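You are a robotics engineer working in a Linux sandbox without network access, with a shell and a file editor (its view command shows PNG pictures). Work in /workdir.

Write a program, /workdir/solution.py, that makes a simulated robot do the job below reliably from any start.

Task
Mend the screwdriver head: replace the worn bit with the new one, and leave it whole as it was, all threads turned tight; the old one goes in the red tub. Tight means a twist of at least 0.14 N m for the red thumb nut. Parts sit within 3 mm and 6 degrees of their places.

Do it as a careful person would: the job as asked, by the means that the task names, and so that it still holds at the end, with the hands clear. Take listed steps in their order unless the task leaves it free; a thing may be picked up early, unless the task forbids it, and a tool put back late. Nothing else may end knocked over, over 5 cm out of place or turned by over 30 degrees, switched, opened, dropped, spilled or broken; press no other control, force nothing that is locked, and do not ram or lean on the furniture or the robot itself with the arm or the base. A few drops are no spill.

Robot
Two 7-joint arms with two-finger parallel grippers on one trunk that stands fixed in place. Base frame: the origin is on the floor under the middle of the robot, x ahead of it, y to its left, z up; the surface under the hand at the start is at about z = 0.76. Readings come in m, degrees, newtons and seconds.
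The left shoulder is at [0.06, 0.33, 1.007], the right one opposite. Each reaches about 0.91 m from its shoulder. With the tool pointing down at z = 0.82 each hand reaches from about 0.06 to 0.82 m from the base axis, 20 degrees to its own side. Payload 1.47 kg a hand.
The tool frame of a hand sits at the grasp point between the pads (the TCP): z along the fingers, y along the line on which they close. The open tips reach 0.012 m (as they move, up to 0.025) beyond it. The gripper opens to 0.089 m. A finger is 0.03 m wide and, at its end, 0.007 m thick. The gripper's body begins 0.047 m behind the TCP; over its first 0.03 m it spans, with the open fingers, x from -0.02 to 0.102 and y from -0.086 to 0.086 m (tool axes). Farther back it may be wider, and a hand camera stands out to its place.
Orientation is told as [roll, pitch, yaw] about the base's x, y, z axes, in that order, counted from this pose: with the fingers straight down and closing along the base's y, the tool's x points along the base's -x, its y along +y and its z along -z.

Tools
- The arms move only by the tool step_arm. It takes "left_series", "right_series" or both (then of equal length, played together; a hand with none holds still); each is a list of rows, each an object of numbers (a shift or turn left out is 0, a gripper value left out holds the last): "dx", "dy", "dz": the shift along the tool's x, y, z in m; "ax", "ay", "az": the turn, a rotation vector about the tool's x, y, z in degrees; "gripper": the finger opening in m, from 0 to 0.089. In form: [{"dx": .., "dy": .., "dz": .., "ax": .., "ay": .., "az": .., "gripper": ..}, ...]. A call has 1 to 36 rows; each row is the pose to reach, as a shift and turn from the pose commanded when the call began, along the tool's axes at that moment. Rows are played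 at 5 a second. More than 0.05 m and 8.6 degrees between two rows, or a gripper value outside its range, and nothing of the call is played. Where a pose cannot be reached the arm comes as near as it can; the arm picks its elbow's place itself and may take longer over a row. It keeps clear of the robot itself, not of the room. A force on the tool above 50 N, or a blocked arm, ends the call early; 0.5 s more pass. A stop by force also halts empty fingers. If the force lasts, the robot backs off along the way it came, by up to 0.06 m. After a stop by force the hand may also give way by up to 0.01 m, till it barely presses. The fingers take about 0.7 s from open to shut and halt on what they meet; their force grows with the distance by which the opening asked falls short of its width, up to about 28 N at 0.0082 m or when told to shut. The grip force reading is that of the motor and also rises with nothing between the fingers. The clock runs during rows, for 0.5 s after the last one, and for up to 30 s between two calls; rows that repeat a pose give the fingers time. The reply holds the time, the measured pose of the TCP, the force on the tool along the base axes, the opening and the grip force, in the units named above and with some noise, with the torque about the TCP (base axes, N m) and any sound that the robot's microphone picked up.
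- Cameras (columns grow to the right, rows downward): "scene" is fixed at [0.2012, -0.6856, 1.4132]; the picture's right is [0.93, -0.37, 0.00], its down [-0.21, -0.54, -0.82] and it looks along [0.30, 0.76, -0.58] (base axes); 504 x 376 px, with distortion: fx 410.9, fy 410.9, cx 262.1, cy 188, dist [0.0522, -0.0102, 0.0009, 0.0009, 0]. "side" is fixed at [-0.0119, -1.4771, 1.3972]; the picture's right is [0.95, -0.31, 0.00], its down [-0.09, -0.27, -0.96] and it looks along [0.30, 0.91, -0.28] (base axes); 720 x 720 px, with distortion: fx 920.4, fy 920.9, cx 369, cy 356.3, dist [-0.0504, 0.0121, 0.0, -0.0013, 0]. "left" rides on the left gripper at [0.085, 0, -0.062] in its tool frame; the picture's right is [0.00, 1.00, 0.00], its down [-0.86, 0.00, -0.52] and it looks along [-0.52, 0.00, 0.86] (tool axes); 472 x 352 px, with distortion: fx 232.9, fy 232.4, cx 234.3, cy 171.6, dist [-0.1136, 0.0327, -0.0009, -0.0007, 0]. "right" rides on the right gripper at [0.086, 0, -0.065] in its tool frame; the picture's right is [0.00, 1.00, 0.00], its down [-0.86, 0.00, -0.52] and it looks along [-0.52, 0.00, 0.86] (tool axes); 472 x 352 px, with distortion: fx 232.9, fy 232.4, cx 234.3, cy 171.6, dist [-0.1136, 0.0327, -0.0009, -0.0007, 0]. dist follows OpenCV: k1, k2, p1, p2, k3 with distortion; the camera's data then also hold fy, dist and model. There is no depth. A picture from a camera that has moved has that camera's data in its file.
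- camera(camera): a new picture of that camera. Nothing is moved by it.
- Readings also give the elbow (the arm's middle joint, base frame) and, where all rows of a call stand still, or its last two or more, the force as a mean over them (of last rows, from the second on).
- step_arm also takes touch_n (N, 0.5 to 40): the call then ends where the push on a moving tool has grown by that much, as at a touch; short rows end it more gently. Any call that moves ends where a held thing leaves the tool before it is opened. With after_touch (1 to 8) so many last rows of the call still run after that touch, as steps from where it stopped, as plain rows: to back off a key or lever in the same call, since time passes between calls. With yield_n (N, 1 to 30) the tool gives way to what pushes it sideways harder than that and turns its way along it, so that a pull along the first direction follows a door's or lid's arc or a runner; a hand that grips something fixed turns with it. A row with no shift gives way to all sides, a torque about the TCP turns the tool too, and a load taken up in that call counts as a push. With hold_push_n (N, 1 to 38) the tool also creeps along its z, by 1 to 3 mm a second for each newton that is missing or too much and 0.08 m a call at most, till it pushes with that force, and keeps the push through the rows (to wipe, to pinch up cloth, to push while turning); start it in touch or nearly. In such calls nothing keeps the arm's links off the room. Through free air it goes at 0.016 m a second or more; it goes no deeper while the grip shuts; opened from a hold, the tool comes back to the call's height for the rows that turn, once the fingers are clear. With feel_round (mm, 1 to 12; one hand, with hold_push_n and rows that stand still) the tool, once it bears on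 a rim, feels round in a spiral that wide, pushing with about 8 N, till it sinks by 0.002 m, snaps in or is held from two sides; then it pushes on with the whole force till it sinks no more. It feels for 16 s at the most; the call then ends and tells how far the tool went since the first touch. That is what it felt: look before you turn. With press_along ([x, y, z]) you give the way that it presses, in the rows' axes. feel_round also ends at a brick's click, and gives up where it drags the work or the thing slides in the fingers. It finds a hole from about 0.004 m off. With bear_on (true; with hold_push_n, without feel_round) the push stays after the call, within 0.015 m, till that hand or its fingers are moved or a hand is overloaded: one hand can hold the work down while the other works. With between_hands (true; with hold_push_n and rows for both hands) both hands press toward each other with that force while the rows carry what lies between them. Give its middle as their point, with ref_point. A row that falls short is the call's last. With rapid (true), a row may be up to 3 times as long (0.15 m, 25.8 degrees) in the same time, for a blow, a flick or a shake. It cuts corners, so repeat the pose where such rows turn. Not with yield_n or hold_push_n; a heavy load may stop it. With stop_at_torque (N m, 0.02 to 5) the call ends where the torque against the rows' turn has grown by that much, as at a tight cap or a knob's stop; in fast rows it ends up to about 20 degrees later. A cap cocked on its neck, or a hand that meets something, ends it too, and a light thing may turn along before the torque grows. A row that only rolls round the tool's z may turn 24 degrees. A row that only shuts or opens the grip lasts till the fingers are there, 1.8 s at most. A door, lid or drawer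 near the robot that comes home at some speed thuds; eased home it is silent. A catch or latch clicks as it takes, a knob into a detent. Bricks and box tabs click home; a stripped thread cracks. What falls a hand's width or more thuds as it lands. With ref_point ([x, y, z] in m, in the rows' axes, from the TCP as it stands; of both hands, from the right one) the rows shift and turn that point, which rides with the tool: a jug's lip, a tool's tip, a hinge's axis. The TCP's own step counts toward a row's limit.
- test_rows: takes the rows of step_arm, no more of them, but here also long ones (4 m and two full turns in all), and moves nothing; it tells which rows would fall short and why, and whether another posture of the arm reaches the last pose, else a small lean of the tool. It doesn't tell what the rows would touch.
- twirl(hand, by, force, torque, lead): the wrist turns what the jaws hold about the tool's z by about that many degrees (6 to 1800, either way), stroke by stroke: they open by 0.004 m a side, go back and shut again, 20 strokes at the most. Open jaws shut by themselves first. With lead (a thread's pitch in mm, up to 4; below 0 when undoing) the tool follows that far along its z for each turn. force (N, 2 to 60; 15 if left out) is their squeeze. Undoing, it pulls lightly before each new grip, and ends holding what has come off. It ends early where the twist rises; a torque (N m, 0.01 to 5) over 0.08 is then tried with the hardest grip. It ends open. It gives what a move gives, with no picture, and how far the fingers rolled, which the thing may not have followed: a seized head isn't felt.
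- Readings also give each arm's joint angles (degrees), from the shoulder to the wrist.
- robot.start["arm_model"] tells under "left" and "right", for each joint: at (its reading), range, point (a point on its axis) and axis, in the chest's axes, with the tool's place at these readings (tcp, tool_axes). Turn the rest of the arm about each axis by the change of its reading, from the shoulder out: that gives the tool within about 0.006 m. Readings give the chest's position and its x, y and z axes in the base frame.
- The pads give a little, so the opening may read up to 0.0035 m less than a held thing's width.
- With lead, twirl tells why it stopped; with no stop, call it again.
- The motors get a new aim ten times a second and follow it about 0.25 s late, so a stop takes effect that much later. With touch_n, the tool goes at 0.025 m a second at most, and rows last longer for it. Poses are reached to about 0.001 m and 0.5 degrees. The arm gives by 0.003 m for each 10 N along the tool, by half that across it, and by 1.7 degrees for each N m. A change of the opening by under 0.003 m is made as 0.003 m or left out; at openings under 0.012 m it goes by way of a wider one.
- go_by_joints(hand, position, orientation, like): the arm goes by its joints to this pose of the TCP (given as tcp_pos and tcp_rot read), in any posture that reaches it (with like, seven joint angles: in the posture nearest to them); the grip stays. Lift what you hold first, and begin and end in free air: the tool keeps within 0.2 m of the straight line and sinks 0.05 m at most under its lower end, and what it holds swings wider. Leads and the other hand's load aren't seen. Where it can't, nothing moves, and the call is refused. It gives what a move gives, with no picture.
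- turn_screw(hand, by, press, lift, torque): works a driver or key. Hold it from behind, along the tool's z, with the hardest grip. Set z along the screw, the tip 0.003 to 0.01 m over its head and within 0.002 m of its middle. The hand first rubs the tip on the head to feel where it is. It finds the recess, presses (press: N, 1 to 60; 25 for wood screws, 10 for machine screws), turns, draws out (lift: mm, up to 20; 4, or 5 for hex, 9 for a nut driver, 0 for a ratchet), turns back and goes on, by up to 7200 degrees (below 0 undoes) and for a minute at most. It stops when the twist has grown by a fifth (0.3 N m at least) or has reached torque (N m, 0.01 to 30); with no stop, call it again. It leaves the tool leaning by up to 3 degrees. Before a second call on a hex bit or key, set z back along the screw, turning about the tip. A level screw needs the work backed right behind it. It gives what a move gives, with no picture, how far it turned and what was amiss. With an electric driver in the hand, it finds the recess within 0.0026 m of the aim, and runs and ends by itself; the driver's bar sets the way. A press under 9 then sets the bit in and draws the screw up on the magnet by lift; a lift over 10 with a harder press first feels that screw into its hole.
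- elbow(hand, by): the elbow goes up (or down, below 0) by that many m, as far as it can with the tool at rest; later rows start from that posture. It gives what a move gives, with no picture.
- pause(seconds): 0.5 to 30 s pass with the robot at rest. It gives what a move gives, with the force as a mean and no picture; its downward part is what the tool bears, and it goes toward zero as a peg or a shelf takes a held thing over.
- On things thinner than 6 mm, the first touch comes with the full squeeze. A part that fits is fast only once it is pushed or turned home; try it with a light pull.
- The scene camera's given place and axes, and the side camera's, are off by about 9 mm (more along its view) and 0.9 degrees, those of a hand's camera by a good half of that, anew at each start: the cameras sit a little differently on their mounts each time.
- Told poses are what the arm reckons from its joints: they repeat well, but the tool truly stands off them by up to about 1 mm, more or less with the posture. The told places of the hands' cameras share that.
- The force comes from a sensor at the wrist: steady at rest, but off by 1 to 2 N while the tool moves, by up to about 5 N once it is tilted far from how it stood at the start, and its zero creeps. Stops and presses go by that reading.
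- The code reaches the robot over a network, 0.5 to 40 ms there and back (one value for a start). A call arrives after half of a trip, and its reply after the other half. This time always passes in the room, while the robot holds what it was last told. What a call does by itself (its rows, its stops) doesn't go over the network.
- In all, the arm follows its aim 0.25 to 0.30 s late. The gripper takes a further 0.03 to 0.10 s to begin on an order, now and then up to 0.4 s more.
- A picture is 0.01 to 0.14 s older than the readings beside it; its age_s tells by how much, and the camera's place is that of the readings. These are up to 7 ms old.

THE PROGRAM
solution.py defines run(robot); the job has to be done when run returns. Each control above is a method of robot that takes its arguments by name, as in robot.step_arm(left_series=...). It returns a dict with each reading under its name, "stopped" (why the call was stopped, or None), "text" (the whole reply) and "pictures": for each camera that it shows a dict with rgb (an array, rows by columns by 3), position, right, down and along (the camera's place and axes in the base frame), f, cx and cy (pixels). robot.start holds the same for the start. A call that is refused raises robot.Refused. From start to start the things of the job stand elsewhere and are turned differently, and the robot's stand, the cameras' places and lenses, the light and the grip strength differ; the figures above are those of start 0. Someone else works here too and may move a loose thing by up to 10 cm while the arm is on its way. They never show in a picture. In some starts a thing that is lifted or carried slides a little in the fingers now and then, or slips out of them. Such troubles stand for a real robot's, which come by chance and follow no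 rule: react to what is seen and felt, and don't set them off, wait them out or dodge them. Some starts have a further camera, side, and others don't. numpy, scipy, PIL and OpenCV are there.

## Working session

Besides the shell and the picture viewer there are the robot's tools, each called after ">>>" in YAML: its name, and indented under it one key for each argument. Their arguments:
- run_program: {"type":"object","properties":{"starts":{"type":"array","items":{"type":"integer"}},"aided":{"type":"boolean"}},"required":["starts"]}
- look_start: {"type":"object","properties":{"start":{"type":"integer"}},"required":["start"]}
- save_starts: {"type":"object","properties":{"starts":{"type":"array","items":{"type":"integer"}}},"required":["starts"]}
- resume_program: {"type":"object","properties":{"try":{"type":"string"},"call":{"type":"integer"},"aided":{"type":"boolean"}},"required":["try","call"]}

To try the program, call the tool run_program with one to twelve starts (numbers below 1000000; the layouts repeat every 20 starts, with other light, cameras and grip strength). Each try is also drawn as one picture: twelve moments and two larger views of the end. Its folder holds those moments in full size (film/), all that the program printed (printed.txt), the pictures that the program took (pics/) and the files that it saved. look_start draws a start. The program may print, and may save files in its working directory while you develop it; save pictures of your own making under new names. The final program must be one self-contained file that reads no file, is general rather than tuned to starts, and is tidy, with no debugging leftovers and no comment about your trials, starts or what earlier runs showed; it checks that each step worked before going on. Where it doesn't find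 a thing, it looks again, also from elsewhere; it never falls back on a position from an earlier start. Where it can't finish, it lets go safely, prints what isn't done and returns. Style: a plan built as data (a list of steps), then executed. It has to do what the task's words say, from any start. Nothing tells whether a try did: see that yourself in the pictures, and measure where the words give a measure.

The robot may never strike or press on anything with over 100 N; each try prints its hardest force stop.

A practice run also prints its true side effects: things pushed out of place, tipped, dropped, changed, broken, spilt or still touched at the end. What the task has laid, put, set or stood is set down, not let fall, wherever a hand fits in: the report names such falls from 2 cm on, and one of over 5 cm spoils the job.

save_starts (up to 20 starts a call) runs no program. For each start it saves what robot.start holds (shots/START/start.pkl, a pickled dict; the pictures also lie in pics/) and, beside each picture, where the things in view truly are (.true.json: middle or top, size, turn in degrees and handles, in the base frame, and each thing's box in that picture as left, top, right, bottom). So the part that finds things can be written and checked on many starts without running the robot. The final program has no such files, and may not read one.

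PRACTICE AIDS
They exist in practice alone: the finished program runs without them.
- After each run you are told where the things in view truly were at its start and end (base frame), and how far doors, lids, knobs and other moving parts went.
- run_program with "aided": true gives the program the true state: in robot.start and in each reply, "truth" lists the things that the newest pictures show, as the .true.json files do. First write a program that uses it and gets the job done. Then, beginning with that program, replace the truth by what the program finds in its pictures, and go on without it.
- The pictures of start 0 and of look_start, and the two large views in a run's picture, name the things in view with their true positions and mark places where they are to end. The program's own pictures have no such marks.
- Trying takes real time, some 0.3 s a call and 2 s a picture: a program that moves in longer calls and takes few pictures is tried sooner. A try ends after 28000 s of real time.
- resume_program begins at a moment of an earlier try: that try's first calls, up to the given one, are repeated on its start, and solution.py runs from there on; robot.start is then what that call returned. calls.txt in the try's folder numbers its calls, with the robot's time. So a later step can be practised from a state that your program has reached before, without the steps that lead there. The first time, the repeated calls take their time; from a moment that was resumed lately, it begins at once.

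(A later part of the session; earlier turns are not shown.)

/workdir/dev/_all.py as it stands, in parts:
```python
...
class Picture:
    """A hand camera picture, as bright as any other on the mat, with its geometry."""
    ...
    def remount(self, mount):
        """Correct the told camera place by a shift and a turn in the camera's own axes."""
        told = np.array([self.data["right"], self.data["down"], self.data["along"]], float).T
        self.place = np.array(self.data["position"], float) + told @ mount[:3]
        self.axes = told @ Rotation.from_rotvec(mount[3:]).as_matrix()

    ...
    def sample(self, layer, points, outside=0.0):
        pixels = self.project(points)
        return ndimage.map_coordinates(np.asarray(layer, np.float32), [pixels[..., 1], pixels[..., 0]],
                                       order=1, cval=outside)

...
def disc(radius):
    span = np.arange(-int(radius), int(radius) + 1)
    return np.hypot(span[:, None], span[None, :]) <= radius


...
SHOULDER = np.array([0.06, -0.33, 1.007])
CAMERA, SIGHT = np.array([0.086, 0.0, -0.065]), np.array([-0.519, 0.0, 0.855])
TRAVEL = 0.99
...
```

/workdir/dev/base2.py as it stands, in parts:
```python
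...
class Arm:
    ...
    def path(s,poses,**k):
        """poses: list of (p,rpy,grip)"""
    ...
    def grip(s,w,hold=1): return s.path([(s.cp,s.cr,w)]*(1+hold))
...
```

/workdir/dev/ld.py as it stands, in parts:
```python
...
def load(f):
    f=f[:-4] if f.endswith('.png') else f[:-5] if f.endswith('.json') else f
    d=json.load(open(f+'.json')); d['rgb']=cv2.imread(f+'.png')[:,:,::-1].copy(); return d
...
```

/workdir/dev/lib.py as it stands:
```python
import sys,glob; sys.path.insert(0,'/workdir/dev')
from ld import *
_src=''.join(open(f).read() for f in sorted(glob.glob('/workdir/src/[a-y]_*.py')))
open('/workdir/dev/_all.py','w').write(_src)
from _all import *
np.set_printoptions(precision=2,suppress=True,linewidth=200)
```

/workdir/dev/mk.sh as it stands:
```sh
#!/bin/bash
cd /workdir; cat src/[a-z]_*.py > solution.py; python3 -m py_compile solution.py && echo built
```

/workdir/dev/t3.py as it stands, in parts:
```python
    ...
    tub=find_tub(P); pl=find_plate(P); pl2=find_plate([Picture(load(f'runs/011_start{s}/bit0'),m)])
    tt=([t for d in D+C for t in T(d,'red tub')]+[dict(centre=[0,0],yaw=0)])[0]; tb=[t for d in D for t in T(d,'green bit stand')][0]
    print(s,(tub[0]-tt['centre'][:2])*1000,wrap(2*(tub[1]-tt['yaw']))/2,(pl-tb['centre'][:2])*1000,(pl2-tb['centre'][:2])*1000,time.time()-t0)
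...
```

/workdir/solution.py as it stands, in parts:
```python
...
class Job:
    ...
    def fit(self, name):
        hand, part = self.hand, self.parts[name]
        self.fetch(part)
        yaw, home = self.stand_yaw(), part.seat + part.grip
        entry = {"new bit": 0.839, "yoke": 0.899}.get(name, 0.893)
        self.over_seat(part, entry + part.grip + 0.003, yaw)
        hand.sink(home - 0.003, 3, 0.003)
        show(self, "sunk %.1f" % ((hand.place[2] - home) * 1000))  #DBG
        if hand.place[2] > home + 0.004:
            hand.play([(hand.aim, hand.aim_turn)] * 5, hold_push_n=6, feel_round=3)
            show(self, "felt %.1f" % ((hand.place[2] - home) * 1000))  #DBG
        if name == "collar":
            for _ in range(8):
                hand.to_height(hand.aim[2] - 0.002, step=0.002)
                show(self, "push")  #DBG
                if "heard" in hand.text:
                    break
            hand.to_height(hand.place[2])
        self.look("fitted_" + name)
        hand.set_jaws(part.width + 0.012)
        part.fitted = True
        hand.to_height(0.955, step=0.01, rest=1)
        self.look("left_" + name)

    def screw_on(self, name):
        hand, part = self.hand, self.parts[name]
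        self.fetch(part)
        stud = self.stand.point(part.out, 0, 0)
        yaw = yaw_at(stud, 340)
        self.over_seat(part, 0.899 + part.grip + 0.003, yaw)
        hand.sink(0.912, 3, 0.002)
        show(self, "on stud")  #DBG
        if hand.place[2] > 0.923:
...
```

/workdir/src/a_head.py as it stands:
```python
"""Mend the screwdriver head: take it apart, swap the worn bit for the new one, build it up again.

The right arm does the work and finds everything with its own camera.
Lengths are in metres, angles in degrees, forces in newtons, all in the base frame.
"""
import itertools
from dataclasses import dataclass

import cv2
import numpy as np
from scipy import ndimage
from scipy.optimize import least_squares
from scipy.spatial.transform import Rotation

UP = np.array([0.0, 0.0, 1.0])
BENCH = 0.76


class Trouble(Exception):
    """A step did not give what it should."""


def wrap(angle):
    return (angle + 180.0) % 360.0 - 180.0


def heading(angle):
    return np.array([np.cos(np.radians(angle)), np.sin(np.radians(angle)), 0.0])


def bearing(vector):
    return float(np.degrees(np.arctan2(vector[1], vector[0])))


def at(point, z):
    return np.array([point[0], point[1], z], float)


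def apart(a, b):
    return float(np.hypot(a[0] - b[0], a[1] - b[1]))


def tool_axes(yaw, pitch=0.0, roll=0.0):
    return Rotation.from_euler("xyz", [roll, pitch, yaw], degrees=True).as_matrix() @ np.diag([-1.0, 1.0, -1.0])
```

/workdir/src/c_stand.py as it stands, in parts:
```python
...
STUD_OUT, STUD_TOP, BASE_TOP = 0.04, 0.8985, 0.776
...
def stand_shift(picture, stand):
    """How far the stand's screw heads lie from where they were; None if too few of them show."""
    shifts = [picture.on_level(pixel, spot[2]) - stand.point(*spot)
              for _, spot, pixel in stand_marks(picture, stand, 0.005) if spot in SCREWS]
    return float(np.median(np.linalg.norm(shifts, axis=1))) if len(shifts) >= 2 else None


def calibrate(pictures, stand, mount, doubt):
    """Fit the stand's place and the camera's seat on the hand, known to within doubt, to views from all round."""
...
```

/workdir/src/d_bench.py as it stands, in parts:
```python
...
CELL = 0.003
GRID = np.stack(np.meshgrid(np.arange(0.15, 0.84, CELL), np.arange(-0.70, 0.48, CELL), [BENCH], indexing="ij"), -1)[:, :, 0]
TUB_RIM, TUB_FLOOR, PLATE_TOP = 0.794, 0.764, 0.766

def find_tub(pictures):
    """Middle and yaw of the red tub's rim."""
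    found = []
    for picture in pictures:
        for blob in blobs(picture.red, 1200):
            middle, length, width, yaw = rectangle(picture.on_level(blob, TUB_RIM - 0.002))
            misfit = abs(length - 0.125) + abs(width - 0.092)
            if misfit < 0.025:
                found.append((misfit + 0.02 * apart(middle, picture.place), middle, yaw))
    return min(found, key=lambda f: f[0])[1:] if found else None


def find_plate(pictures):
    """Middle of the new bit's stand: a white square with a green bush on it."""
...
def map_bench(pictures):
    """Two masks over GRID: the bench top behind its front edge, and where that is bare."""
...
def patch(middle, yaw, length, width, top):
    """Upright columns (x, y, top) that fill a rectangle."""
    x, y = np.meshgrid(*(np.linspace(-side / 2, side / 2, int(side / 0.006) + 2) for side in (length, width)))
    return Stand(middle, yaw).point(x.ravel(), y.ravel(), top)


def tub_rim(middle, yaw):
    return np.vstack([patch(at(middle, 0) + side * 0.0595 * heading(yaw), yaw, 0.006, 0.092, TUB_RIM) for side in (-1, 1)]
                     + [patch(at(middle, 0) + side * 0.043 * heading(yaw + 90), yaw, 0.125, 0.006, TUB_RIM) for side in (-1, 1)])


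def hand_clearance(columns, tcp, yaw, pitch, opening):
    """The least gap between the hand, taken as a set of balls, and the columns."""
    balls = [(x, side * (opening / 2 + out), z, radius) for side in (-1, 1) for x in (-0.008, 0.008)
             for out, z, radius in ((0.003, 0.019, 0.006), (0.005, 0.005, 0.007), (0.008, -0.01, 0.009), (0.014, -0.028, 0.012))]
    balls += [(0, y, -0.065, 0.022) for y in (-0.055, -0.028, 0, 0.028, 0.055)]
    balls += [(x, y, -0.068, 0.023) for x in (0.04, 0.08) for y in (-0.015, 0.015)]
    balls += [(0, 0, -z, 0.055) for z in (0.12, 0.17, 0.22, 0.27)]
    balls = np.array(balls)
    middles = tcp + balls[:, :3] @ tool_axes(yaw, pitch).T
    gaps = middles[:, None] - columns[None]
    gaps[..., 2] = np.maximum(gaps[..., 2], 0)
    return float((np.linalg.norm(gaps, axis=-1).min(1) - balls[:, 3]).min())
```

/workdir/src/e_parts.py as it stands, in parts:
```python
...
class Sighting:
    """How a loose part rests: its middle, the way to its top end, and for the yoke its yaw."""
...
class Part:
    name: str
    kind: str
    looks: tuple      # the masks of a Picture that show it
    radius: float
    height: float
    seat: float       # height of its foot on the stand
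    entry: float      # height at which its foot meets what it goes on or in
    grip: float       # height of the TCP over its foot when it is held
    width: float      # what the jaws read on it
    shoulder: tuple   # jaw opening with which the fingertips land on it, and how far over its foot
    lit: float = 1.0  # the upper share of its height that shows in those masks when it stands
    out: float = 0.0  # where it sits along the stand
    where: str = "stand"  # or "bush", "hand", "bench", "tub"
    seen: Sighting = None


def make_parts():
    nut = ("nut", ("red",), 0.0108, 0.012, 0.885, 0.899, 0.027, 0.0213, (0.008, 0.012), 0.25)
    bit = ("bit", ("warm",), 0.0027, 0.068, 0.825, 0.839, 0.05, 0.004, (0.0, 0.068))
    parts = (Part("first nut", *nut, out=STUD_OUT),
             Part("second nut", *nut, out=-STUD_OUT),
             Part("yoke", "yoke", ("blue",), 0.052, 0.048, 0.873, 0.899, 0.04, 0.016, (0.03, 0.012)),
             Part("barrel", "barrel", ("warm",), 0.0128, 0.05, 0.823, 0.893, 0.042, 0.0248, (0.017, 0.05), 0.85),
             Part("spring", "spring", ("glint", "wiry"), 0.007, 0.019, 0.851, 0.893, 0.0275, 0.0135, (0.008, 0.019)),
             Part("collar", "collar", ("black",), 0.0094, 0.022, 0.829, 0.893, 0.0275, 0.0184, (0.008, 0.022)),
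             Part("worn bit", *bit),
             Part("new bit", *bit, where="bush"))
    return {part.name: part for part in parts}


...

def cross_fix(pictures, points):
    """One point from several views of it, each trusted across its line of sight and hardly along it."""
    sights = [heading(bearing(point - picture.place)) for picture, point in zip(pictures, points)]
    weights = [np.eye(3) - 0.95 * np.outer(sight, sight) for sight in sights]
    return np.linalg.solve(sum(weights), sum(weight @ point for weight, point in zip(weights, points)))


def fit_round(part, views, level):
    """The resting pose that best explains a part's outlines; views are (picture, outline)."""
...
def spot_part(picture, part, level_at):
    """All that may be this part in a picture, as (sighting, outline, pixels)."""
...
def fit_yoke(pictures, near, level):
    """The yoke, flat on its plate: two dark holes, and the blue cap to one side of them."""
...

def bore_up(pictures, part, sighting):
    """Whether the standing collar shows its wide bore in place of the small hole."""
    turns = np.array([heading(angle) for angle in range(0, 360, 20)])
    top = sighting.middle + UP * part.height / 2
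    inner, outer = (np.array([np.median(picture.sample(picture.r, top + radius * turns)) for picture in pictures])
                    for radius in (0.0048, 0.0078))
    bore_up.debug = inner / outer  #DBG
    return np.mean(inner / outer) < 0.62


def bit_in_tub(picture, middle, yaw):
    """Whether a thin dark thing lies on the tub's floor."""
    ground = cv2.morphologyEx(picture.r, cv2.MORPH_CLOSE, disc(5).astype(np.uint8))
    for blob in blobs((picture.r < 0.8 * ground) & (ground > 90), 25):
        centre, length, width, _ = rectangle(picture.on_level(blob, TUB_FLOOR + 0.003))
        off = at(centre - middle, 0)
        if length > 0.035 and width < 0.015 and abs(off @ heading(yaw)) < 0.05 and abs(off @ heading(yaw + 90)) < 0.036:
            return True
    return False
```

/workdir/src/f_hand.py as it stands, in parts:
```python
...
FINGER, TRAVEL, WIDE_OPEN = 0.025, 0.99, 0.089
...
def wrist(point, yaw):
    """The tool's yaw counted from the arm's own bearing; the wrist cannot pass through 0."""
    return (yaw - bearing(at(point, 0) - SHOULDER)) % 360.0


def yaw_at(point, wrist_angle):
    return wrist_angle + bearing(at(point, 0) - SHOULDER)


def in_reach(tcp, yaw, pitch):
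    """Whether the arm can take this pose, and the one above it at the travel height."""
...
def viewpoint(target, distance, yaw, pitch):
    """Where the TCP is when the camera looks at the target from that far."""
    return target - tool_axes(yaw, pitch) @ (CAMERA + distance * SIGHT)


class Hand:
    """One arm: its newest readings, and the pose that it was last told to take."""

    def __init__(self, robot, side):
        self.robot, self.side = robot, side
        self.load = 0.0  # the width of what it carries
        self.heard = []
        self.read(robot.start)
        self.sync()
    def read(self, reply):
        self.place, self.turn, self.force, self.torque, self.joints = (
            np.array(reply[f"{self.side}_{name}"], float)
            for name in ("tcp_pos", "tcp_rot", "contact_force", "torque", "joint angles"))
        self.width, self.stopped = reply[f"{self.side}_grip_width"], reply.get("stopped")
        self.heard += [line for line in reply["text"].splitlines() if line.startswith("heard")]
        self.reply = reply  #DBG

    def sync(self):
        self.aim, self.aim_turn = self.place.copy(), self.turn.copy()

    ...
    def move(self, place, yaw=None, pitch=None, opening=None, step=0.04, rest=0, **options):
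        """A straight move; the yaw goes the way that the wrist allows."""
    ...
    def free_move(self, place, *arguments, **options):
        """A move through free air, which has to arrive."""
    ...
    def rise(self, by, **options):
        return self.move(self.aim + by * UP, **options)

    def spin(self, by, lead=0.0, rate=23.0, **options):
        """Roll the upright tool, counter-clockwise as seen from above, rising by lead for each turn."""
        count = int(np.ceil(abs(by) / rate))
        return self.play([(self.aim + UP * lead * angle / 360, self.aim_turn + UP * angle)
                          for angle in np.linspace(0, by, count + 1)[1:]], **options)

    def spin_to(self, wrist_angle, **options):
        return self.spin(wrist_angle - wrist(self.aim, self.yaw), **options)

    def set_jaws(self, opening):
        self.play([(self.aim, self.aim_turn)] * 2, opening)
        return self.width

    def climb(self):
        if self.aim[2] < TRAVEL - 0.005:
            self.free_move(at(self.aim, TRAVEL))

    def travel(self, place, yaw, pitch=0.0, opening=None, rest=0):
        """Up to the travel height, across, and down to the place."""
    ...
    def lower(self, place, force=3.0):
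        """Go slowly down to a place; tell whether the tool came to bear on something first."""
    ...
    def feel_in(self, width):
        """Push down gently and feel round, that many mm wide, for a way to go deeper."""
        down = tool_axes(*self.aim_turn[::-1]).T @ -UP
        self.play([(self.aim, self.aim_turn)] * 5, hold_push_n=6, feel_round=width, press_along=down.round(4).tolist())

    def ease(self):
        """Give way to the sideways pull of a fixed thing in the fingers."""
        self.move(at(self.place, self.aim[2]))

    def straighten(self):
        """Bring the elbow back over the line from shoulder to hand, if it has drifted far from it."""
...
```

```bash
cd /workdir; sed -n 50,75p dev/base2.py; grep -rn "go_by_joints" runs/*/calls.txt | head -5; grep -h "heard" runs/012_start7/log.txt | head -3; python3 - <<'E'
import pickle
s=pickle.load(open('/workdir/shots/0/start.pkl','rb'))
for j in s['arm_model']['right']['joints'] if isinstance(s['arm_model']['right'],dict) and 'joints' in s['arm_model']['right'] else [s['arm_model']['right']]: print(j)
E
```

```text
    def move(s,p,psi=None,grip=None,pitch=0,step=0.04,astep=8,hold=0,**k):
        p=np.array(p,float); o=s.cr.copy()
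        if psi is not None:
            j7=s.sg*s.q[6]+s.phi(p)-s.phi(s.cp)
            d=wrap(psi-o[2]); d=min([d-360,d,d+360],key=lambda x:abs(j7-x))
            o=np.array([0,pitch,o[2]+d])
            if abs(d)>40 and np.abs(o[:2]-s.cr[:2]).max()<1.5:
                o1=o.copy(); o1[:2]=s.cr[:2]
                if abs(j7-s.phi(p)+s.phi(s.cp)-d)<170: s.path(s.line(s.cp,s.cr,s.cp,o1,grip,astep=22))
        P=s.line(s.cp,s.cr,p,o,grip,step,astep)
        return s.path(P+P[-1:]*hold,**k)
    def shift(s,d,**k): return s.move(s.cp+d,**k)
    def toz(s,z,**k): return s.move([s.cp[0],s.cp[1],z],**k)
    def grip(s,w,hold=1): return s.path([(s.cp,s.cr,w)]*(1+hold))
    def jump(s,p,psi):
        phi=s.phi(p)
        r=s.call('go_by_joints',hand=s.side,position=list(map(float,p)),orientation=[0,0,float(wrap(psi))],like=[float(s.sg*phi),0.,0.,110.,0.,70.,float(s.sg*wrap(phi-psi+180))])
        s.cp,s.cr=np.array(p,float),np.array([0,0,wrap(psi)],float)
        return r
    def show(s,tag=''):
        l=s.last; q=s.side
        print(tag,'t',l['time_s'],l[q+'_tcp_pos'],l[q+'_tcp_rot'],'e',np.round((s.p-s.cp)*1000,1).tolist(),'F',l[q+'_contact_force'],'T',l[q+'_torque'],'w',l[q+'_grip_width'],'g',l[q+'_grasp_force'],'j7',s.q[6],*[x[:230] for x in extra(l)])
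def extra(r):
    return [l.replace("; the commanded pose now lies on the row's line, as far along as the tool got",'').replace('the force on the tool changed by as much as was asked','TOUCH') for l in r['text'].split('\n') if not l.startswith(('left_','right_','chest','time_s','right joints allow','left joints allow'))]
def save(name,pic,r=None):
    cv2.imwrite(name+'.png',pic['rgb'][:,:,::-1])
runs/004_start2/calls.txt:2:2 5.8 s go_by_joints
runs/005_start2/calls.txt:2:2 5.8 s go_by_joints
runs/006_start2/calls.txt:2:2 5.8 s go_by_joints
runs/007_start2/calls.txt:2:2 5.8 s go_by_joints
runs/008_start2/calls.txt:2:2 5.8 s go_by_joints
  pull t287 [0.388, -0.1424, 0.8642] [0.0, 0.1, -94.0] e [0.5, 0.4, 0.2] F [-2.2, -0.5, -1.0] Tz -0.03 w 0.0181 heard: pop
  push t391 [0.3875, -0.1427, 0.8586] [-0.1, -0.1, -94.2] e [0.5, 0.2, 6.8] F [-6.9, -4.8, 16.5] Tz 0.01 w 0.0189 heard: snap
{'at': [62.66, -29.29, -23.72, 115.79, -11.37, 91.35, -138.55], 'range': [[-175.0, 175.0], [-116.0, 118.0], [-175.0, 175.0], [-3.0, 181.0], [-175.0, 175.0], [-95.0, 178.0], [-175.0, 175.0]], 'point': [[0.06, -0.33, 0.0], [0.06, -0.33, 0.0], [-0.0058, -0.4573, 0.2555], [0.0322, -0.4298, 0.2791], [0.2977, -0.2159, 0.3632], [0.2977, -0.2159, 0.3632], [0.3547, -0.1656, 0.2662]], 'axis': [[0.0, 0.0, 1.0], [-0.8883, 0.4592, 0.0], [-0.2247, -0.4346, 0.8721], [-0.6521, 0.7321, 0.1968], [0.7497, 0.6614, 0.0238], [-0.6616, 0.7499, -0.0002], [0.0004, 0.0001, -1.0]], 'slides': [False, False, False, False, False, False, False], 'tcp': [0.3548, -0.1656, 0.1164], 'tool_axes': [[-1.0, 0.0005, -0.0004], [0.0005, 1.0, 0.0001], [0.0004, 0.0001, -1.0]]}
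```

```bash
cd /workdir; cat > src/g_scene.py <<'E'


# ---------------------------------------------------------------- what is where

class Scene:
    """What is known of the bench and of the things on it."""

    def __init__(self, pictures, stand, tub, plate, parts):
        self.stand, self.tub, self.plate, self.parts = stand, tub, plate, parts
        top, self.bare = map_bench(pictures)
        clutter = top & ~self.bare
        for middle, reach in ((stand.middle, 0.105), (tub[0], 0.09), (plate, 0.055)):
            clutter &= from_cells(middle) > reach
        tops = BENCH + np.minimum(0.03 + 2 * CELL * ndimage.distance_transform_edt(clutter), 0.27)
        self.clutter = np.dstack([GRID[..., :2], tops])[::3, ::3][clutter[::3, ::3]]
        self.open = ndimage.binary_dilation(top & ~ndimage.binary_opening(clutter, disc(4)), disc(1))

    def level(self, point):
        """The height at which a loose thing would rest here; None amid the clutter or off the bench."""
        if inside(point, self.stand.middle, self.stand.yaw, 0.15, 0.11):
            return BASE_TOP
        if inside(point, *self.tub, 0.115, 0.082):
            return TUB_FLOOR
        cell = np.round((point - GRID[0, 0])[:2] / CELL).astype(int)
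        return BENCH if np.all((cell >= 0) & (cell < self.open.shape)) and self.open[tuple(cell)] else None

    def obstacles(self, but=None):
        """All that the hand has to keep clear of, as upright columns."""
        stand = self.stand
        columns = [self.clutter, tub_rim(*self.tub), patch(self.plate, 0, 0.02, 0.02, 0.778),
                   patch(stand.middle, stand.yaw, 0.15, 0.11, 0.779), patch(stand.middle, stand.yaw, 0.1, 0.026, 0.823)]
        columns += [patch(stand.point(x, 0, 0), stand.yaw, 0.008, 0.008, STUD_TOP) for x in (-STUD_OUT, STUD_OUT)]
        for part in self.parts:
            if part is but:
                continue
            if part.where == "stand":
                columns += filling(part, Sighting(stand.point(part.out, 0, part.seat + part.height / 2), UP, stand.yaw))
            elif part.where == "bush":
                columns += filling(part, Sighting(at(self.plate, PLATE_TOP + part.height / 2), UP))
            elif part.where == "bench":
                columns += filling(part, part.seen)
        return np.vstack(columns)

    def others(self, part):
        return [other for other in self.parts if other is not part and other.where == "bench"]

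    def free_spot(self, part):
        """A bare place near the stand, well clear of everything and in easy reach."""
        extra = max(part.radius, part.height / 2) - 0.01
        slack = ndimage.distance_transform_edt(self.bare) * CELL - 0.07 - extra / 2
        keep_off = [(self.stand.middle, 0.16), (self.tub[0], 0.13), (self.plate, 0.12)]
        keep_off += [(other.seen.middle, 0.065 + other.radius) for other in self.others(part)]
        for middle, distance in keep_off:
            slack = np.minimum(slack, from_cells(middle) - distance - extra)
        arm = from_cells(SHOULDER)
        cost = from_cells(self.stand.middle) + 20 * (np.maximum(-slack, 0) + np.maximum(0.28 - arm, 0) + np.maximum(arm - 0.58, 0))
        return GRID.reshape(-1, 3)[cost.argmin()].copy()

    def still_bare(self, picture, spot, radius):
        """Whether nothing has come to lie on a spot; if so, the map learns it."""
        cells = from_cells(spot) < radius
        taken = picture.sample(picture.red | picture.blue | picture.black, GRID[cells]).mean()
        if taken < 0.03 and picture.sample(picture.green, GRID[cells]).mean() > 0.4:
            return True
        self.bare &= ~cells
        return False


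def filling(part, seen):
    """The columns that a part fills."""
    if seen.lying:
        return [patch(seen.middle, bearing(seen.axis), part.height, 2 * part.radius, seen.middle[2] + min(part.radius, 0.025))]
    top = seen.middle[2] + part.height / 2
    if part.kind == "yoke":
        return [patch(seen.middle, seen.yaw, 0.1, 0.026, top - 0.036), patch(seen.middle, seen.yaw, 0.016, 0.06, top)]
    return [patch(seen.middle, 0, 2 * part.radius, 2 * part.radius, top)]
E
python3 - <<'E'
s=open('/workdir/src/d_bench.py').read()
s=s.replace('''def find_tub(pictures):''','''def from_cells(point):
    return np.linalg.norm(GRID[..., :2] - point[:2], axis=-1)


def inside(point, middle, yaw, length, width):
    off = at(point, 0) - at(middle, 0)
    return abs(off @ heading(yaw)) < length / 2 and abs(off @ heading(yaw + 90)) < width / 2


def find_tub(pictures):''')
open('/workdir/src/d_bench.py','w').write(s)
s=open('/workdir/src/e_parts.py').read()
s=s.replace('''        off = at(centre - middle, 0)
        if length > 0.035 and width < 0.015 and abs(off @ heading(yaw)) < 0.05 and abs(off @ heading(yaw + 90)) < 0.036:''','''        if length > 0.035 and width < 0.015 and inside(centre, middle, yaw, 0.1, 0.072):''')
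s=s.replace('''where: str = "stand"  # or "bush", "hand", "bench", "tub"''','''where: str = "stand"  # or "bush", "hand", "bench", "tub", "lost"''')
s=s.replace("(0.008, 0.012), 0.25)","(0.01, 0.012), 0.25)")
s=s.replace('''def bore_up(''','''def fit_part(part, pictures, near, level_at):
    """How a part rests near a place, from close views of it; None if they do not show it there."""
    if part.kind == "yoke":
        return fit_yoke(pictures, near, level_at(near) or BENCH)
    views = []
    for picture in pictures:
        found = [(sighting.fit, shape) for sighting, shape, _ in spot_part(picture, part, level_at)
                 if apart(sighting.middle, near) < 0.02]
        if not found:
            return None
        views.append((picture, max(found, key=lambda f: f[0])[1]))
    sighting = fit_round(part, views, level_at(near) or BENCH)
    return sighting if sighting.fit > (0.45 if part.kind == "bit" else 0.7) else None


def bore_up(''')
open('/workdir/src/e_parts.py','w').write(s)
E
cat > src/h_job.py <<'E'


# ---------------------------------------------------------------- the job

LOOKOUTS = [(x, y) for x in (0.34, 0.54) for y in (0.27, 0.07, -0.13, -0.33, -0.53)]
ALL_ROUND = range(0, 360, 15)
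THREAD_LEAD = 0.001
TIGHT = 0.19       # N m, with a margin over the twist asked
LEAN = -28.0       # the pitch at which a lying part is taken, to be turned upright


@dataclass
class Hold:
    """How a part sits in the fingers."""
    part: Part
    middle: np.ndarray  # from the TCP, in the tool's axes
    axis: np.ndarray    # in the tool's axes
    turn: float         # the part's yaw less the tool's
    pitch: float        # the tool's pitch when it took the part

    @property
    def upright(self):
        """The tool's pitch at which the part stands upright."""
        return float(np.degrees(np.arctan2(self.axis[0], -self.axis[2])))

    def tcp(self, middle, yaw, pitch):
        return middle - tool_axes(yaw, pitch) @ self.middle

    def sighting(self, hand):
        axes = tool_axes(*hand.turn[::-1])
        return Sighting(hand.place + axes @ self.middle, axes @ self.axis, hand.turn[2] + self.turn)


class Job:
    def __init__(self, robot):
        self.robot, self.hand, self.parts = robot, Hand(robot, "right"), make_parts()
        self.mount, self.scene, self.hold = np.zeros(6), None, None

    # ---- looking

    def look(self, tag=""):
        reply = self.robot.camera(camera="right")
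        dbg_snap(self, tag, reply)  #DBG
        return Picture(reply["pictures"]["right"], self.mount)

    def look_down(self, point, yaw, distance):
        self.hand.travel(viewpoint(at(point, BENCH), distance, yaw, 31), yaw, 31, None if self.hold else WIDE_OPEN, rest=1)
        return self.look("wide")

    def wide_views(self, near):
        """Pictures from above: of a place, then of the whole bench, then all again from the other side."""
        for angles in ((240, 270, 210), (120, 90, 150)):
            for point in [near] + sorted(LOOKOUTS, key=lambda lookout: apart(lookout, near)):
                for distance, angle in itertools.product((0.34, 0.44), angles):
                    yaw = yaw_at(point, angle)
                    if self.choose([[(viewpoint(at(point, BENCH), distance, yaw, 31), yaw, 31)]], WIDE_OPEN, least=0.02):
                        yield self.look_down(point, yaw, distance)
                        break

    def seek(self, finder, what, near, pictures=()):
        """What a finder makes of the pictures at hand or, failing that, of new ones."""
        for views in itertools.chain([pictures], ([picture] for picture in self.wide_views(near))):
            found = finder(views)
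            if found is not None:
                return found
        raise Trouble(f"the {what} is nowhere to be seen")

    def close_views(self, place):
        """Two pictures of a place on the bench, a quarter turn apart, from as low as there is room."""
        for z in (0.85, 0.88, 0.92, 0.96, 1.0, 1.06):
            options = [[(at(place, z), yaw + turn, 0) for turn in (0, 45, 90)] for yaw in ALL_ROUND]
            poses = self.choose(options, WIDE_OPEN, least=0.02, sight=at(place, BENCH + 0.02))
            if poses:
                self.hand.travel(*poses[0], WIDE_OPEN, rest=1)
                first = self.look("close")
                self.hand.free_move(*poses[-1], rest=1)
                return [first, self.look("close")]
        return []

    def measure_stand(self, stand, doubt):
        views, target = [], at(stand.middle, 0.86)
        for angle, aside in ((315, -0.05), (315, 0.05), (225, 0), (135, -0.05), (135, 0.05), (45, 0)):
            yaw = yaw_at(target, angle)
            self.hand.travel(viewpoint(target + aside * heading(yaw + 90) + 0.01 * heading(yaw), 0.225, yaw, 0), yaw, rest=2)
            views.append(self.look("cal"))
        stand, self.mount = calibrate(views, stand, self.mount, doubt)
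        log("stand", stand.middle, stand.yaw, "mount", self.mount)  #DBG
        return stand

    def check_stand(self):
        """Go over the stand and see that it is where it was; if not, measure it anew."""
        scene = self.scene
        for turn in (0, 90):
            self.hand.travel(at(scene.stand.middle, TRAVEL), self.stand_yaw(turn), rest=1)
            shift = stand_shift(self.look("check"), scene.stand)
            log("  shift", shift)  #DBG
            if shift is not None and shift < 0.0008:
                return
        scene.stand = self.measure_stand(self.seek(find_stand, "stand", scene.stand.middle), 0.0002)

    def locate(self, part):
        """Find a loose part: where it was last seen, or wherever something like it shows."""
        scene, near = self.scene, part.seen.middle
        tried = [other.seen.middle for other in scene.others(part) if other.kind == part.kind]

        def places():
            if part.where == "bench":
                yield near
            for picture in self.wide_views(near):
                found = [sighting for sighting, _, _ in spot_part(picture, part, scene.level)]
                for sighting in sorted(found, key=lambda s: apart(s.middle, near) - 2 * s.fit)[:3]:
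                    if all(apart(sighting.middle, place) > 0.015 for place in tried):
                        tried.append(sighting.middle)
                        yield sighting.middle

        for place in places():
            part.where, part.seen = "bench", Sighting(at(place, BENCH + part.height / 2), UP, part.seen.yaw)
            pictures = self.close_views(place)
            sighting = pictures and fit_part(part, pictures, place, scene.level)
            dbg_seen(part, place, sighting)  #DBG
            if sighting:
                part.seen = sighting
                return
            part.where = "lost"
        raise Trouble(f"the {part.name} is nowhere to be seen")

    def locate_bush(self, part):
        scene = self.scene
        for _ in range(2):
            pictures = self.close_views(scene.plate)
            middles = [find_plate([picture]) for picture in pictures]
            if pictures and all(middle is not None and apart(middle, scene.plate) < 0.02 for middle in middles):
                scene.plate = cross_fix(pictures, [at(middle, 0) for middle in middles])[:2]
                part.seen = Sighting(at(scene.plate, PLATE_TOP + part.height / 2), UP)
                dbg_seen(part, scene.plate, part.seen)  #DBG
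                return
            scene.plate = self.seek(find_plate, "bit stand", scene.plate)
        raise Trouble("the bit stand cannot be made out")

    def feel_top(self, part):
        """Touch the part's top with the fingertips, over its place on the stand: the height of its foot, or None."""
        hand, (opening, over) = self.hand, part.shoulder
        tips = self.scene.stand.point(part.out, 0, over + FINGER)
        self.over_stand(part, tips + (part.entry + 0.004) * UP, opening)
        touched = hand.lower(tips + (part.seat - 0.004) * UP)
        show(self, "felt top %.1f" % ((hand.place[2] - tips[2] - part.seat) * 1000))  #DBG
        return hand.place[2] - tips[2] if touched else None

    # ---- choosing poses

    def choose(self, options, opening, but=None, least=0.0, sight=None):
        """Of several lists of poses (TCP, yaw, pitch), the one in reach that leaves the hand most room, or None."""
        columns = self.scene.obstacles(but) if self.scene else np.zeros((1, 3))
        rated = []
        for poses in options:
            if all(in_reach(*pose) for pose in poses):
                room = min(hand_clearance(columns, *pose, opening, sight) for pose in poses)
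                turning = abs(wrist(*poses[0][:2]) - wrist(self.hand.aim, self.hand.yaw))
                if room >= least:
                    rated.append((min(room, 0.025) - 2e-5 * turning, poses))
        return max(rated, key=lambda rating: rating[0])[1] if rated else None

    def stand_yaw(self, turn):
        """The stand's yaw plus a turn, or half a turn more if that suits the wrist better."""
        stand = self.scene.stand
        return min((stand.yaw + turn, stand.yaw + turn + 180), key=lambda yaw: abs(wrist(stand.middle, yaw) - 180))

    def over_stand(self, part, tcp, opening):
        """Bring the empty fingers over a part's place on the stand, turned so that they pass the studs and the branch."""
        hand, yaw = self.hand, self.stand_yaw(90 if part.kind == "yoke" else 0)
        if apart(hand.aim, tcp) < 0.005 and abs(wrap(hand.yaw - yaw)) < 10 and abs(hand.aim_turn[1]) < 3:
            hand.free_move(tcp, yaw)
            hand.set_jaws(opening)
        else:
            hand.travel(tcp, yaw, opening=opening)

    # ---- taking hold and letting go

    def shut_on(self, part):
        width = self.hand.set_jaws(0)
        show(self, "grip " + part.name)  #DBG
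        if abs(width - part.width) > 0.0025:
            part.where = "lost"
            raise Trouble(f"the fingers did not close on the {part.name}")

    def reach_down(self, part, tcp):
        if self.hand.lower(tcp, 4) and self.hand.place[2] > tcp[2] + 0.004:
            part.where = "lost"
            raise Trouble(f"the fingers met something on their way to the {part.name}")

    def took(self, part, seen):
        """Note how the part sits in the fingers, which have centred it between them."""
        hand = self.hand
        axes = tool_axes(*hand.turn[::-1])
        middle, axis = (seen.middle - hand.place) @ axes * [1, 0, 1], seen.axis @ tool_axes(hand.yaw, hand.aim_turn[1]) * [1, 0, 1]
        self.hold = Hold(part, middle, axis, seen.yaw - hand.turn[2], hand.aim_turn[1])
        part.where, hand.load = "hand", hand.width
        log("  hold", middle * 1000, self.hold.upright)  #DBG

    def let_go(self, where):
        hand, part = self.hand, self.hold.part
        part.where, part.seen = where, self.hold.sighting(hand)
        self.hold, hand.load = None, 0.0
        hand.set_jaws(hand.width + 0.012)

    def pick_up(self, part):
        """Take the part from wherever it is."""
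        foot = part.seat
        if part.where == "lost" and apart(part.seen.middle, self.scene.stand.point(part.out, 0, 0)) < 0.03:
            self.check_stand()
            foot = self.feel_top(part)
            part.where = "lost" if foot is None else "stand"
        if part.where == "stand":
            self.take_from_stand(part, foot)
        elif part.where == "bush":
            self.locate_bush(part)
            self.take_upright(part)
        else:
            self.locate(part)
            (self.take_lying if part.seen.lying else self.take_upright)(part)

    def take_from_stand(self, part, foot):
        hand = self.hand
        self.check_stand()
        stand = self.scene.stand
        part.seen = Sighting(stand.point(part.out, 0, foot + part.height / 2), UP, stand.yaw)
        tcp, opening = stand.point(part.out, 0, foot + part.grip), part.width + 0.01
        above = max(foot + part.height, part.entry) + FINGER + 0.005
        if part.name == "worn bit":
            tcp = self.over_worn_bit(part, foot, opening)
        else:
            self.over_stand(part, at(tcp, above), opening)
        self.reach_down(part, tcp)
        if part.kind == "nut":
            self.undo(part)
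        else:
            self.shut_on(part)
            hand.ease()
        self.took(part, Sighting(part.seen.middle + (hand.aim[2] - tcp[2]) * UP, UP, stand.yaw))
        hand.move(tcp + (hand.aim[2] - tcp[2] + 0.018) * UP, step=0.002)
        show(self, "drawn")  #DBG
        hand.move(tcp + (part.entry + 0.02 - foot) * UP, step=0.006)
        hand.climb()

    def over_worn_bit(self, part, foot, opening):
        """Come over the worn bit with the hand leaning back, so that it can be laid flat later; give the TCP for the grip."""
        shaft = self.scene.stand.point(0, 0, foot + 0.043)
        for pitch in (-25, -15, 0):
            options = [[(shaft - 0.018 * tool_axes(yaw, pitch)[:, 2], yaw, pitch)] for yaw in ALL_ROUND]
            poses = self.choose(options, opening, part, 0.005)
            if poses:
                tcp, yaw, _ = poses[0]
                self.hand.travel(tcp + 0.045 * UP, yaw, pitch, opening)
                return tcp
        raise Trouble("the worn bit cannot be reached")

    def undo(self, nut):
        """Turn the nut off, stroke by stroke, until it follows a light pull."""
        hand = self.hand
        for _ in range(12):
            hand.spin_to(WRIST_LOW)
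            unloaded = hand.force[2]
            self.shut_on(nut)
            hand.spin_to(WRIST_HIGH, lead=THREAD_LEAD)
            hand.rise(0.003, rest=1)
            show(self, "pull")  #DBG
            if hand.force[2] > unloaded - 2.5:
                return
            hand.rise(-0.003)
            hand.set_jaws(nut.width + 0.01)
        raise Trouble(f"the {nut.name} does not come off")

    def take_upright(self, part):
        hand, seen = self.hand, part.seen
        tcp, opening = seen.middle + (part.grip - part.height / 2) * UP, part.width + 0.012
        yaws = (seen.yaw + 90, seen.yaw + 270) if part.kind == "yoke" else ALL_ROUND
        twice = [[(tcp, yaw + turn, 0) for turn in (0, 45, 90)] for yaw in yaws] if part.kind in ("nut", "bit") else []
        poses = self.choose(twice, opening, part, 0.005) or self.choose([[(tcp, yaw, 0)] for yaw in yaws], opening, part, -0.002)
        if not poses:
            raise Trouble(f"there is no room to take the {part.name}")
        hand.travel(seen.middle + (part.height / 2 + FINGER + 0.008) * UP, poses[0][1], opening=opening)
        self.reach_down(part, tcp)
        self.shut_on(part)
        if len(poses) > 1:
            across = heading(hand.turn[2] + 90)
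            seen.middle = seen.middle + across * ((hand.place - seen.middle) @ across)
            hand.set_jaws(opening)
            hand.spin(90)
            self.shut_on(part)
        self.took(part, seen)
        hand.rise(0.02, step=0.005)
        hand.climb()

    def take_lying(self, part):
        raise Trouble("lying")

    def set_down(self):
        """Put the held part on a free spot of the bench; an upright bit only touches it, to tell how far it sticks out."""
        hand, hold, part = self.hand, self.hold, self.hold.part
        for _ in range(6):
            spot = self.scene.free_spot(part)
            lying = abs(hold.upright - hold.pitch) > 45
            middle = spot + (part.radius if lying else part.height / 2) * UP
            angles = (60, 90, 120, 240, 270, 300) if lying or part.kind == "yoke" else ALL_ROUND
            options = [[(hold.tcp(middle, yaw, hold.pitch), yaw, hold.pitch)] for yaw in (yaw_at(spot, a) for a in angles)]
            poses = self.choose(options, hand.width + 0.012)
            if not poses:
                self.scene.bare &= from_cells(spot) > 0.02
                continue
            tcp, yaw, pitch = poses[0]
            hand.travel(at(spot, TRAVEL), yaw, rest=1)
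            if self.scene.still_bare(self.look("spot"), spot, part.radius + 0.025):
                break
        else:
            raise Trouble(f"there is no place for the {part.name}")
        hand.free_move(tcp + 0.03 * UP, yaw, pitch)
        if not hand.lower(tcp - 0.008 * UP, 2.5):
            raise Trouble(f"the {part.name} did not reach the bench")
        show(self, "down %s %.1f" % (part.name, (hand.place[2] - tcp[2]) * 1000))  #DBG
        hold.middle -= (hand.place[2] - tcp[2]) * UP @ tool_axes(yaw, pitch)
        if lying or part.kind != "bit":
            self.let_go("bench")
        hand.rise(0.03, step=0.01)
        hand.climb()

    def put_on_stand(self, part):
        """Lower the part over its place until it bears, feeling for the way where it stops short, and let go."""
        hand = self.hand
        if not self.hold:
            self.pick_up(part)
        self.check_stand()
        hold, stand = self.hold, self.scene.stand
        yaw = stand.yaw - hold.turn if part.kind == "yoke" else self.stand_yaw(90 if hold.upright > 45 else 0)
        base = hold.tcp(stand.point(part.out, 0, part.height / 2), yaw, hold.upright)
        home = part.seat + {"nut": 0.005, "collar": 0.002}.get(part.kind, 0)
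        hand.travel(base + (part.entry + 0.028) * UP, yaw, hold.upright)
        hand.free_move(base + (part.entry + 0.022) * UP, yaw)
        bears = hand.lower(base + (home - 0.005) * UP)
        show(self, "sunk %s %.1f" % (part.name, (hand.place[2] - base[2] - home) * 1000))  #DBG
        for width in (2, 3, 4):
            if not bears or hand.place[2] - base[2] < home + 0.003:
                break
            hand.feel_in(width)
            show(self, "felt %.1f" % ((hand.place[2] - base[2] - home) * 1000))  #DBG
        if not bears or hand.place[2] - base[2] > part.entry - 0.005:
            raise Trouble(f"the {part.name} does not go on")
        self.let_go("stand")

    def press_home(self, collar):
        """With the fingertips on the collar, push in steps until it clicks."""
        hand = self.hand
        unloaded, start = hand.force.copy(), hand.place.copy()
        while not any("snap" in sound for sound in hand.heard) and hand.force[2] - unloaded[2] < 38 and hand.aim[2] > start[2] - 0.018:
            hand.move(hand.aim + at(hand.force - unloaded, 0) * 0.0001 - 0.0015 * UP, step=0.002)
            show(self, "press")  #DBG
        hand.move(start + 0.003 * UP, step=0.004)
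        if not any("snap" in sound for sound in hand.heard):
            collar.where = "lost"
            raise Trouble("the collar did not click")

    def tighten(self, goal):
        """Turn the held nut on in small steps; tell whether the twist reaches the goal."""
        hand, twists = self.hand, []
        while len(twists) < 20 and wrist(hand.aim, hand.yaw) > WRIST_LOW - 10:
            hand.spin(-4)
            twists.append(hand.torque[2])
            if len(twists) >= 3 and not 0.04 < np.mean(twists[-3:]) < goal:
                break
        log("  twists", np.array(twists))  #DBG
        return len(twists) >= 3 and np.mean(twists[-3:]) >= goal

    # ---- the steps of the plan

    def survey(self):
        Hand(self.robot, "left").free_move([0.22, 0.5, 1.18])
        pictures = [self.look_down((0.47, y), 270, 0.44) for y in (0.17, -0.03, -0.23, -0.45)]
        stand = self.measure_stand(self.seek(find_stand, "stand", (0.47, -0.1), pictures), 0.02)
        for picture in pictures:
            picture.remount(self.mount)
        tub = self.seek(find_tub, "tub", stand.middle, pictures)
        plate = self.seek(find_plate, "bit stand", stand.middle, pictures)
        self.scene = Scene(pictures, stand, tub, plate, list(self.parts.values()))
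        log("tub", tub, "plate", plate)  #DBG

    def take_off(self, part):
        if part.where != "bench":
            if not self.hold:
                self.pick_up(part)
            self.set_down()

    def scrap(self, bit):
        """Lay the bit into the tub, tilted far over, and see it lie there."""
        hand, scene = self.hand, self.scene
        if not self.hold:
            self.pick_up(bit)
        hold = self.hold
        scene.tub = self.seek(find_tub, "tub", scene.tub[0])
        middle = at(scene.tub[0], TUB_FLOOR + 0.018)
        pitches = (0,) if hold.upright > 45 else (hold.upright + tilt for tilt in (62, 55, 45))
        for pitch in pitches:
            poses = self.choose([[(hold.tcp(middle, yaw, pitch), yaw, pitch)] for yaw in ALL_ROUND], 0.016, least=0.003)
            if poses:
                break
        else:
            raise Trouble("the tub cannot be reached")
        tcp, yaw, pitch = poses[0]
        hand.travel(tcp + 0.04 * UP, yaw, pitch)
        hand.lower(tcp - 0.012 * UP)
        show(self, "in tub %.1f" % ((hand.place[2] - tcp[2]) * 1000))  #DBG
        self.let_go("lost")
        for picture in itertools.islice(self.wide_views(scene.tub[0]), 3):
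            scene.tub = find_tub([picture]) or scene.tub
            if bit_in_tub(picture, *scene.tub):
                bit.where = "tub"
                return
        raise Trouble("the worn bit does not show in the tub")

    def fit(self, part):
        self.hand.heard.clear()
        self.put_on_stand(part)
        foot = self.feel_top(part)
        if part.kind == "collar" and foot is not None and foot < part.seat + 0.005:
            self.press_home(part)
            foot = self.feel_top(part)
        if foot is None or abs(foot - part.seat) > 0.0025:
            part.where = "lost"
            raise Trouble(f"the {part.name} is not in its place")

    def screw_on(self, nut):
        hand, goal = self.hand, TIGHT
        if nut.where != "stand":
            self.put_on_stand(nut)
        tcp, opening = self.scene.stand.point(nut.out, 0, nut.seat + nut.grip + 0.001), nut.width + 0.01
        self.over_stand(nut, tcp + 0.02 * UP, opening)
        self.reach_down(nut, tcp)
        for _ in range(16):
            hand.spin_to(WRIST_HIGH)
            self.shut_on(nut)
            stopped = hand.spin_to(WRIST_LOW, lead=THREAD_LEAD, rate=9, stop_at_torque=0.09)
            show(self, "turned")  #DBG
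            tight = stopped and self.tighten(goal)
            hand.set_jaws(opening)
            if tight:
                break
            goal = max(goal - 0.01 * stopped, 0.16)
            hand.free_move(tcp)
        else:
            nut.where = "lost"
            raise Trouble(f"the {nut.name} does not get tight")
        foot = self.feel_top(nut)
        if foot is None or abs(foot - nut.seat) > 0.002:
            nut.where = "lost"
            raise Trouble(f"the {nut.name} is not down on the yoke")

    def withdraw(self):
        self.hand.climb()
        self.hand.free_move(at(self.hand.aim, 1.1))

    # ---- when a step goes wrong

    def recover(self):
        """Get the hand up and free: note a part that is gone, set down one that is still held."""
        hand = self.hand
        hand.sync()
        hand.load = 0.0
        if self.hold and hand.set_jaws(0) < 0.001:
            self.let_go("lost")
        elif not self.hold:
            hand.set_jaws(min(hand.width + 0.012, WIDE_OPEN))
        hand.move(at(hand.aim, max(hand.aim[2], TRAVEL)), step=0.01)
        hand.sync()
        if self.hold:
            hand.load = hand.width
            self.set_down()

    def attempt(self, action, *names):
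        """Do a step, starting over a few times; give what stood in the way if it could not be done."""
        fault = None
        for _ in range(6):
            try:
                if fault:
                    self.recover()
                self.hand.straighten()
                getattr(self, action)(*(self.parts[name] for name in names))
                return None
            except (Trouble, self.robot.Refused) as trouble:
                fault = str(trouble)
                dbg_trouble(self, action, names, fault)  #DBG
        return fault

    def give_up(self):
        with contextlib.suppress(Trouble, self.robot.Refused):
            self.recover()
        with contextlib.suppress(Trouble, self.robot.Refused):
            if self.hold:
                self.hand.load = 0.0
                self.hand.lower(at(self.hand.aim, BENCH))
                self.let_go("lost")
            self.withdraw()


PLAN = [
    ("survey",),
    ("take_off", "first nut"),
    ("take_off", "second nut"),
    ("take_off", "yoke"),
    ("take_off", "barrel"),
    ("take_off", "spring"),
    ("take_off", "collar"),
    ("scrap", "worn bit"),
    ("fit", "new bit"),
    ("fit", "collar"),
    ("fit", "spring"),
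    ("fit", "barrel"),
    ("fit", "yoke"),
    ("screw_on", "second nut"),
    ("screw_on", "first nut"),
    ("withdraw",),
]


def run(robot):
    job = Job(robot)
    for number, step in enumerate(PLAN):
        log("==", *step, "t%.0f" % job.hand.reply["time_s"], job.hand.joints)  #DBG
        fault = job.attempt(*step)
        if fault:
            job.give_up()
            print(f"Stopped because {fault}. Not done: " + ", ".join(" ".join(step) for step in PLAN[number:]))
            return
    print("The head is whole again with the new bit, and the worn bit lies in the tub.")
E
python3 - <<'E'
s=open('/workdir/src/a_head.py').read()
s=s.replace("import itertools\n","import contextlib\nimport itertools\n")
open('/workdir/src/a_head.py','w').write(s)
s=open('/workdir/src/d_bench.py').read()
a=s.index('def hand_clearance')
s=s[:a]+'''def hand_clearance(columns, tcp, yaw, pitch, opening, sight=None):
    """The least gap between the columns and the hand, taken as a set of balls, or its camera's line of sight."""
    balls = [(x, side * (opening / 2 + out), z, radius) for side in (-1, 1) for x in (-0.008, 0.008)
             for out, z, radius in ((0.003, 0.019, 0.006), (0.005, 0.005, 0.007), (0.008, -0.01, 0.009), (0.014, -0.028, 0.012))]
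    balls += [(0, y, -0.065, 0.022) for y in (-0.055, -0.028, 0, 0.028, 0.055)]
    balls += [(x, y, -0.068, 0.023) for x in (0.04, 0.08) for y in (-0.015, 0.015)]
    balls += [(0, 0, -z, 0.055) for z in (0.12, 0.17, 0.22, 0.27)]
    balls, axes = np.array(balls), tool_axes(yaw, pitch)
    middles, radii = tcp + balls[:, :3] @ axes.T, balls[:, 3]
    if sight is not None:
        middles = np.vstack([middles, np.linspace(tcp + axes @ CAMERA, sight, 6)[1:3]])
        radii = np.r_[radii, 0, 0]
    near = columns[np.linalg.norm(columns[:, :2] - tcp[:2], axis=1) < 0.1 + apart(tcp, tcp - 0.27 * axes[:, 2]) + 0.06]
    gaps = middles[:, None] - near[None]
    gaps[..., 2] = np.maximum(gaps[..., 2], 0)
    return float((np.linalg.norm(gaps, axis=-1).min(1, initial=1.0) - radii).min())
'''
open('/workdir/src/d_bench.py','w').write(s)
E
cat > src/z_dbg.py <<'E'


# ---- development helpers
import json as _json
_log = open("log.txt", "w"); _n = [0]; _truth = [[]]
np.set_printoptions(precision=4, suppress=True, linewidth=200)
def log(*a):
    print(*[round(x, 4) if isinstance(x, float) else x for x in a], file=_log, flush=True)
def _extra(t):
    return [l.replace("; the commanded pose now lies on the row's line, as far along as the tool got",'').replace('the force on the tool changed by as much as was asked','TOUCH').replace(' (right hand)','')[:160] for l in t.split('\n') if not l.startswith(('left_','right_','chest','time_s','right joints allow','left joints allow'))]
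def show(job, tag):
    h = job.hand
    log(" ", tag, "t%.0f" % h.reply["time_s"], h.place.tolist(), h.turn.tolist(), "e", ((h.place - h.aim) * 1000).round(1).tolist(), "F", h.force.tolist(), "Tz", h.torque[2], "w", h.width, *_extra(h.reply["text"]))
def dbg_snap(job, tag, reply):
    pic = reply["pictures"]["right"]; _n[0] += 1
    name = "p%03d_%s" % (_n[0], tag.replace(" ", ""))
    cv2.imwrite(name + ".png", np.asarray(pic["rgb"])[:, :, ::-1])
    d = {k: (v.tolist() if hasattr(v, "tolist") else v) for k, v in pic.items() if k != "rgb"}
    d["read"] = {k: v for k, v in job.hand.reply.items() if k not in ("pictures", "text", "arm_model", "truth")}
    d["read"]["truth"] = _truth[0] = reply.get("truth") or []
    d["mount"] = job.mount.tolist()
    d["stand"] = None if job.scene is None else [*map(float, job.scene.stand.middle), job.scene.stand.yaw]
    _json.dump(d, open(name + ".json", "w"))
    log("  pic", name)
def dbg_seen(part, place, s):
    c = [t for t in _truth[0] if (part.name if part.kind == "bit" else part.kind) in t["name"] and "centre" in t]
    t = min(c, key=lambda t: apart(t["centre"], place)) if c else {}
    log("  seen", part.name, "at", place[:2], "->", s and (s.middle, s.axis.round(2), round(s.yaw, 1), round(s.fit, 2)), "true", t.get("centre"), t.get("yaw"), t.get("tilt"))
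def dbg_trouble(job, action, names, fault):
    show(job, "TROUBLE " + fault); print("t%.0f" % job.hand.reply["time_s"], action, *names, ":", fault[:100])
def dbg_rows(hand, rows, options):
    pass
E
dev/mk.sh; python3 -c "
import sys; sys.path.insert(0,'dev')
from lib import *
for p in (0,-25,-28):
    h=Hold(None,np.zeros(3),UP@tool_axes(30,p),0,p); print(h.upright)
h=Hold(None,np.zeros(3),-heading(30)@tool_axes(30,-28),0,-28); print(h.upright, tool_axes(30,h.upright)@h.axis)
"
```

```text
built
0.0
-25.0
-28.000000000000004
62.0 [-0.  0.  1.]
```

```bash
cd /workdir; python3 - <<'E'
s=open('src/h_job.py').read()
s=s.replace('''        hand.move(tcp + (hand.aim[2] - tcp[2] + 0.018) * UP, step=0.002)
        show(self, "drawn")  #DBG
        hand.move(tcp + (part.entry + 0.02 - foot) * UP, step=0.006)
''','''        hand.rise(0.018, step=0.002)
        show(self, "drawn")  #DBG
        hand.rise(max(part.entry - foot - 0.01, 0.01), step=0.006)
''')
s=s.replace('''    def look_down(self, point, yaw, distance):
        self.hand.travel(viewpoint(at(point, BENCH), distance, yaw, 31), yaw, 31, None if self.hold else WIDE_OPEN, rest=1)
''','''    def look_down(self, pose):
        self.hand.travel(*pose, None if self.hold else WIDE_OPEN, rest=1)
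''')
s=s.replace('''                    yaw = yaw_at(point, angle)
                    if self.choose([[(viewpoint(at(point, BENCH), distance, yaw, 31), yaw, 31)]], WIDE_OPEN, least=0.02):
                        yield self.look_down(point, yaw, distance)
''','''                    pose = overhead(point, distance, yaw_at(point, angle))
                    if self.choose([[pose]], WIDE_OPEN, least=0.02):
                        yield self.look_down(pose)
''')
s=s.replace("[self.look_down((0.47, y), 270, 0.44) for y in (0.17, -0.03, -0.23, -0.45)]","[self.look_down(overhead((0.47, y), 0.44, 270)) for y in (0.22, 0.02, -0.18, -0.4)]")
open('src/h_job.py','w').write(s)
s=open('src/f_hand.py').read()
s=s.replace('''class Hand:''','''def overhead(point, distance, yaw):
    """The pose in which the camera looks straight down, with this point well clear of the fingers in its picture."""
    return viewpoint(at(point, BENCH) + 0.05 * heading(yaw), distance, yaw, 31), yaw, 31


class Hand:''')
open('src/f_hand.py','w').write(s)
E
dev/mk.sh
```

```text
built
```

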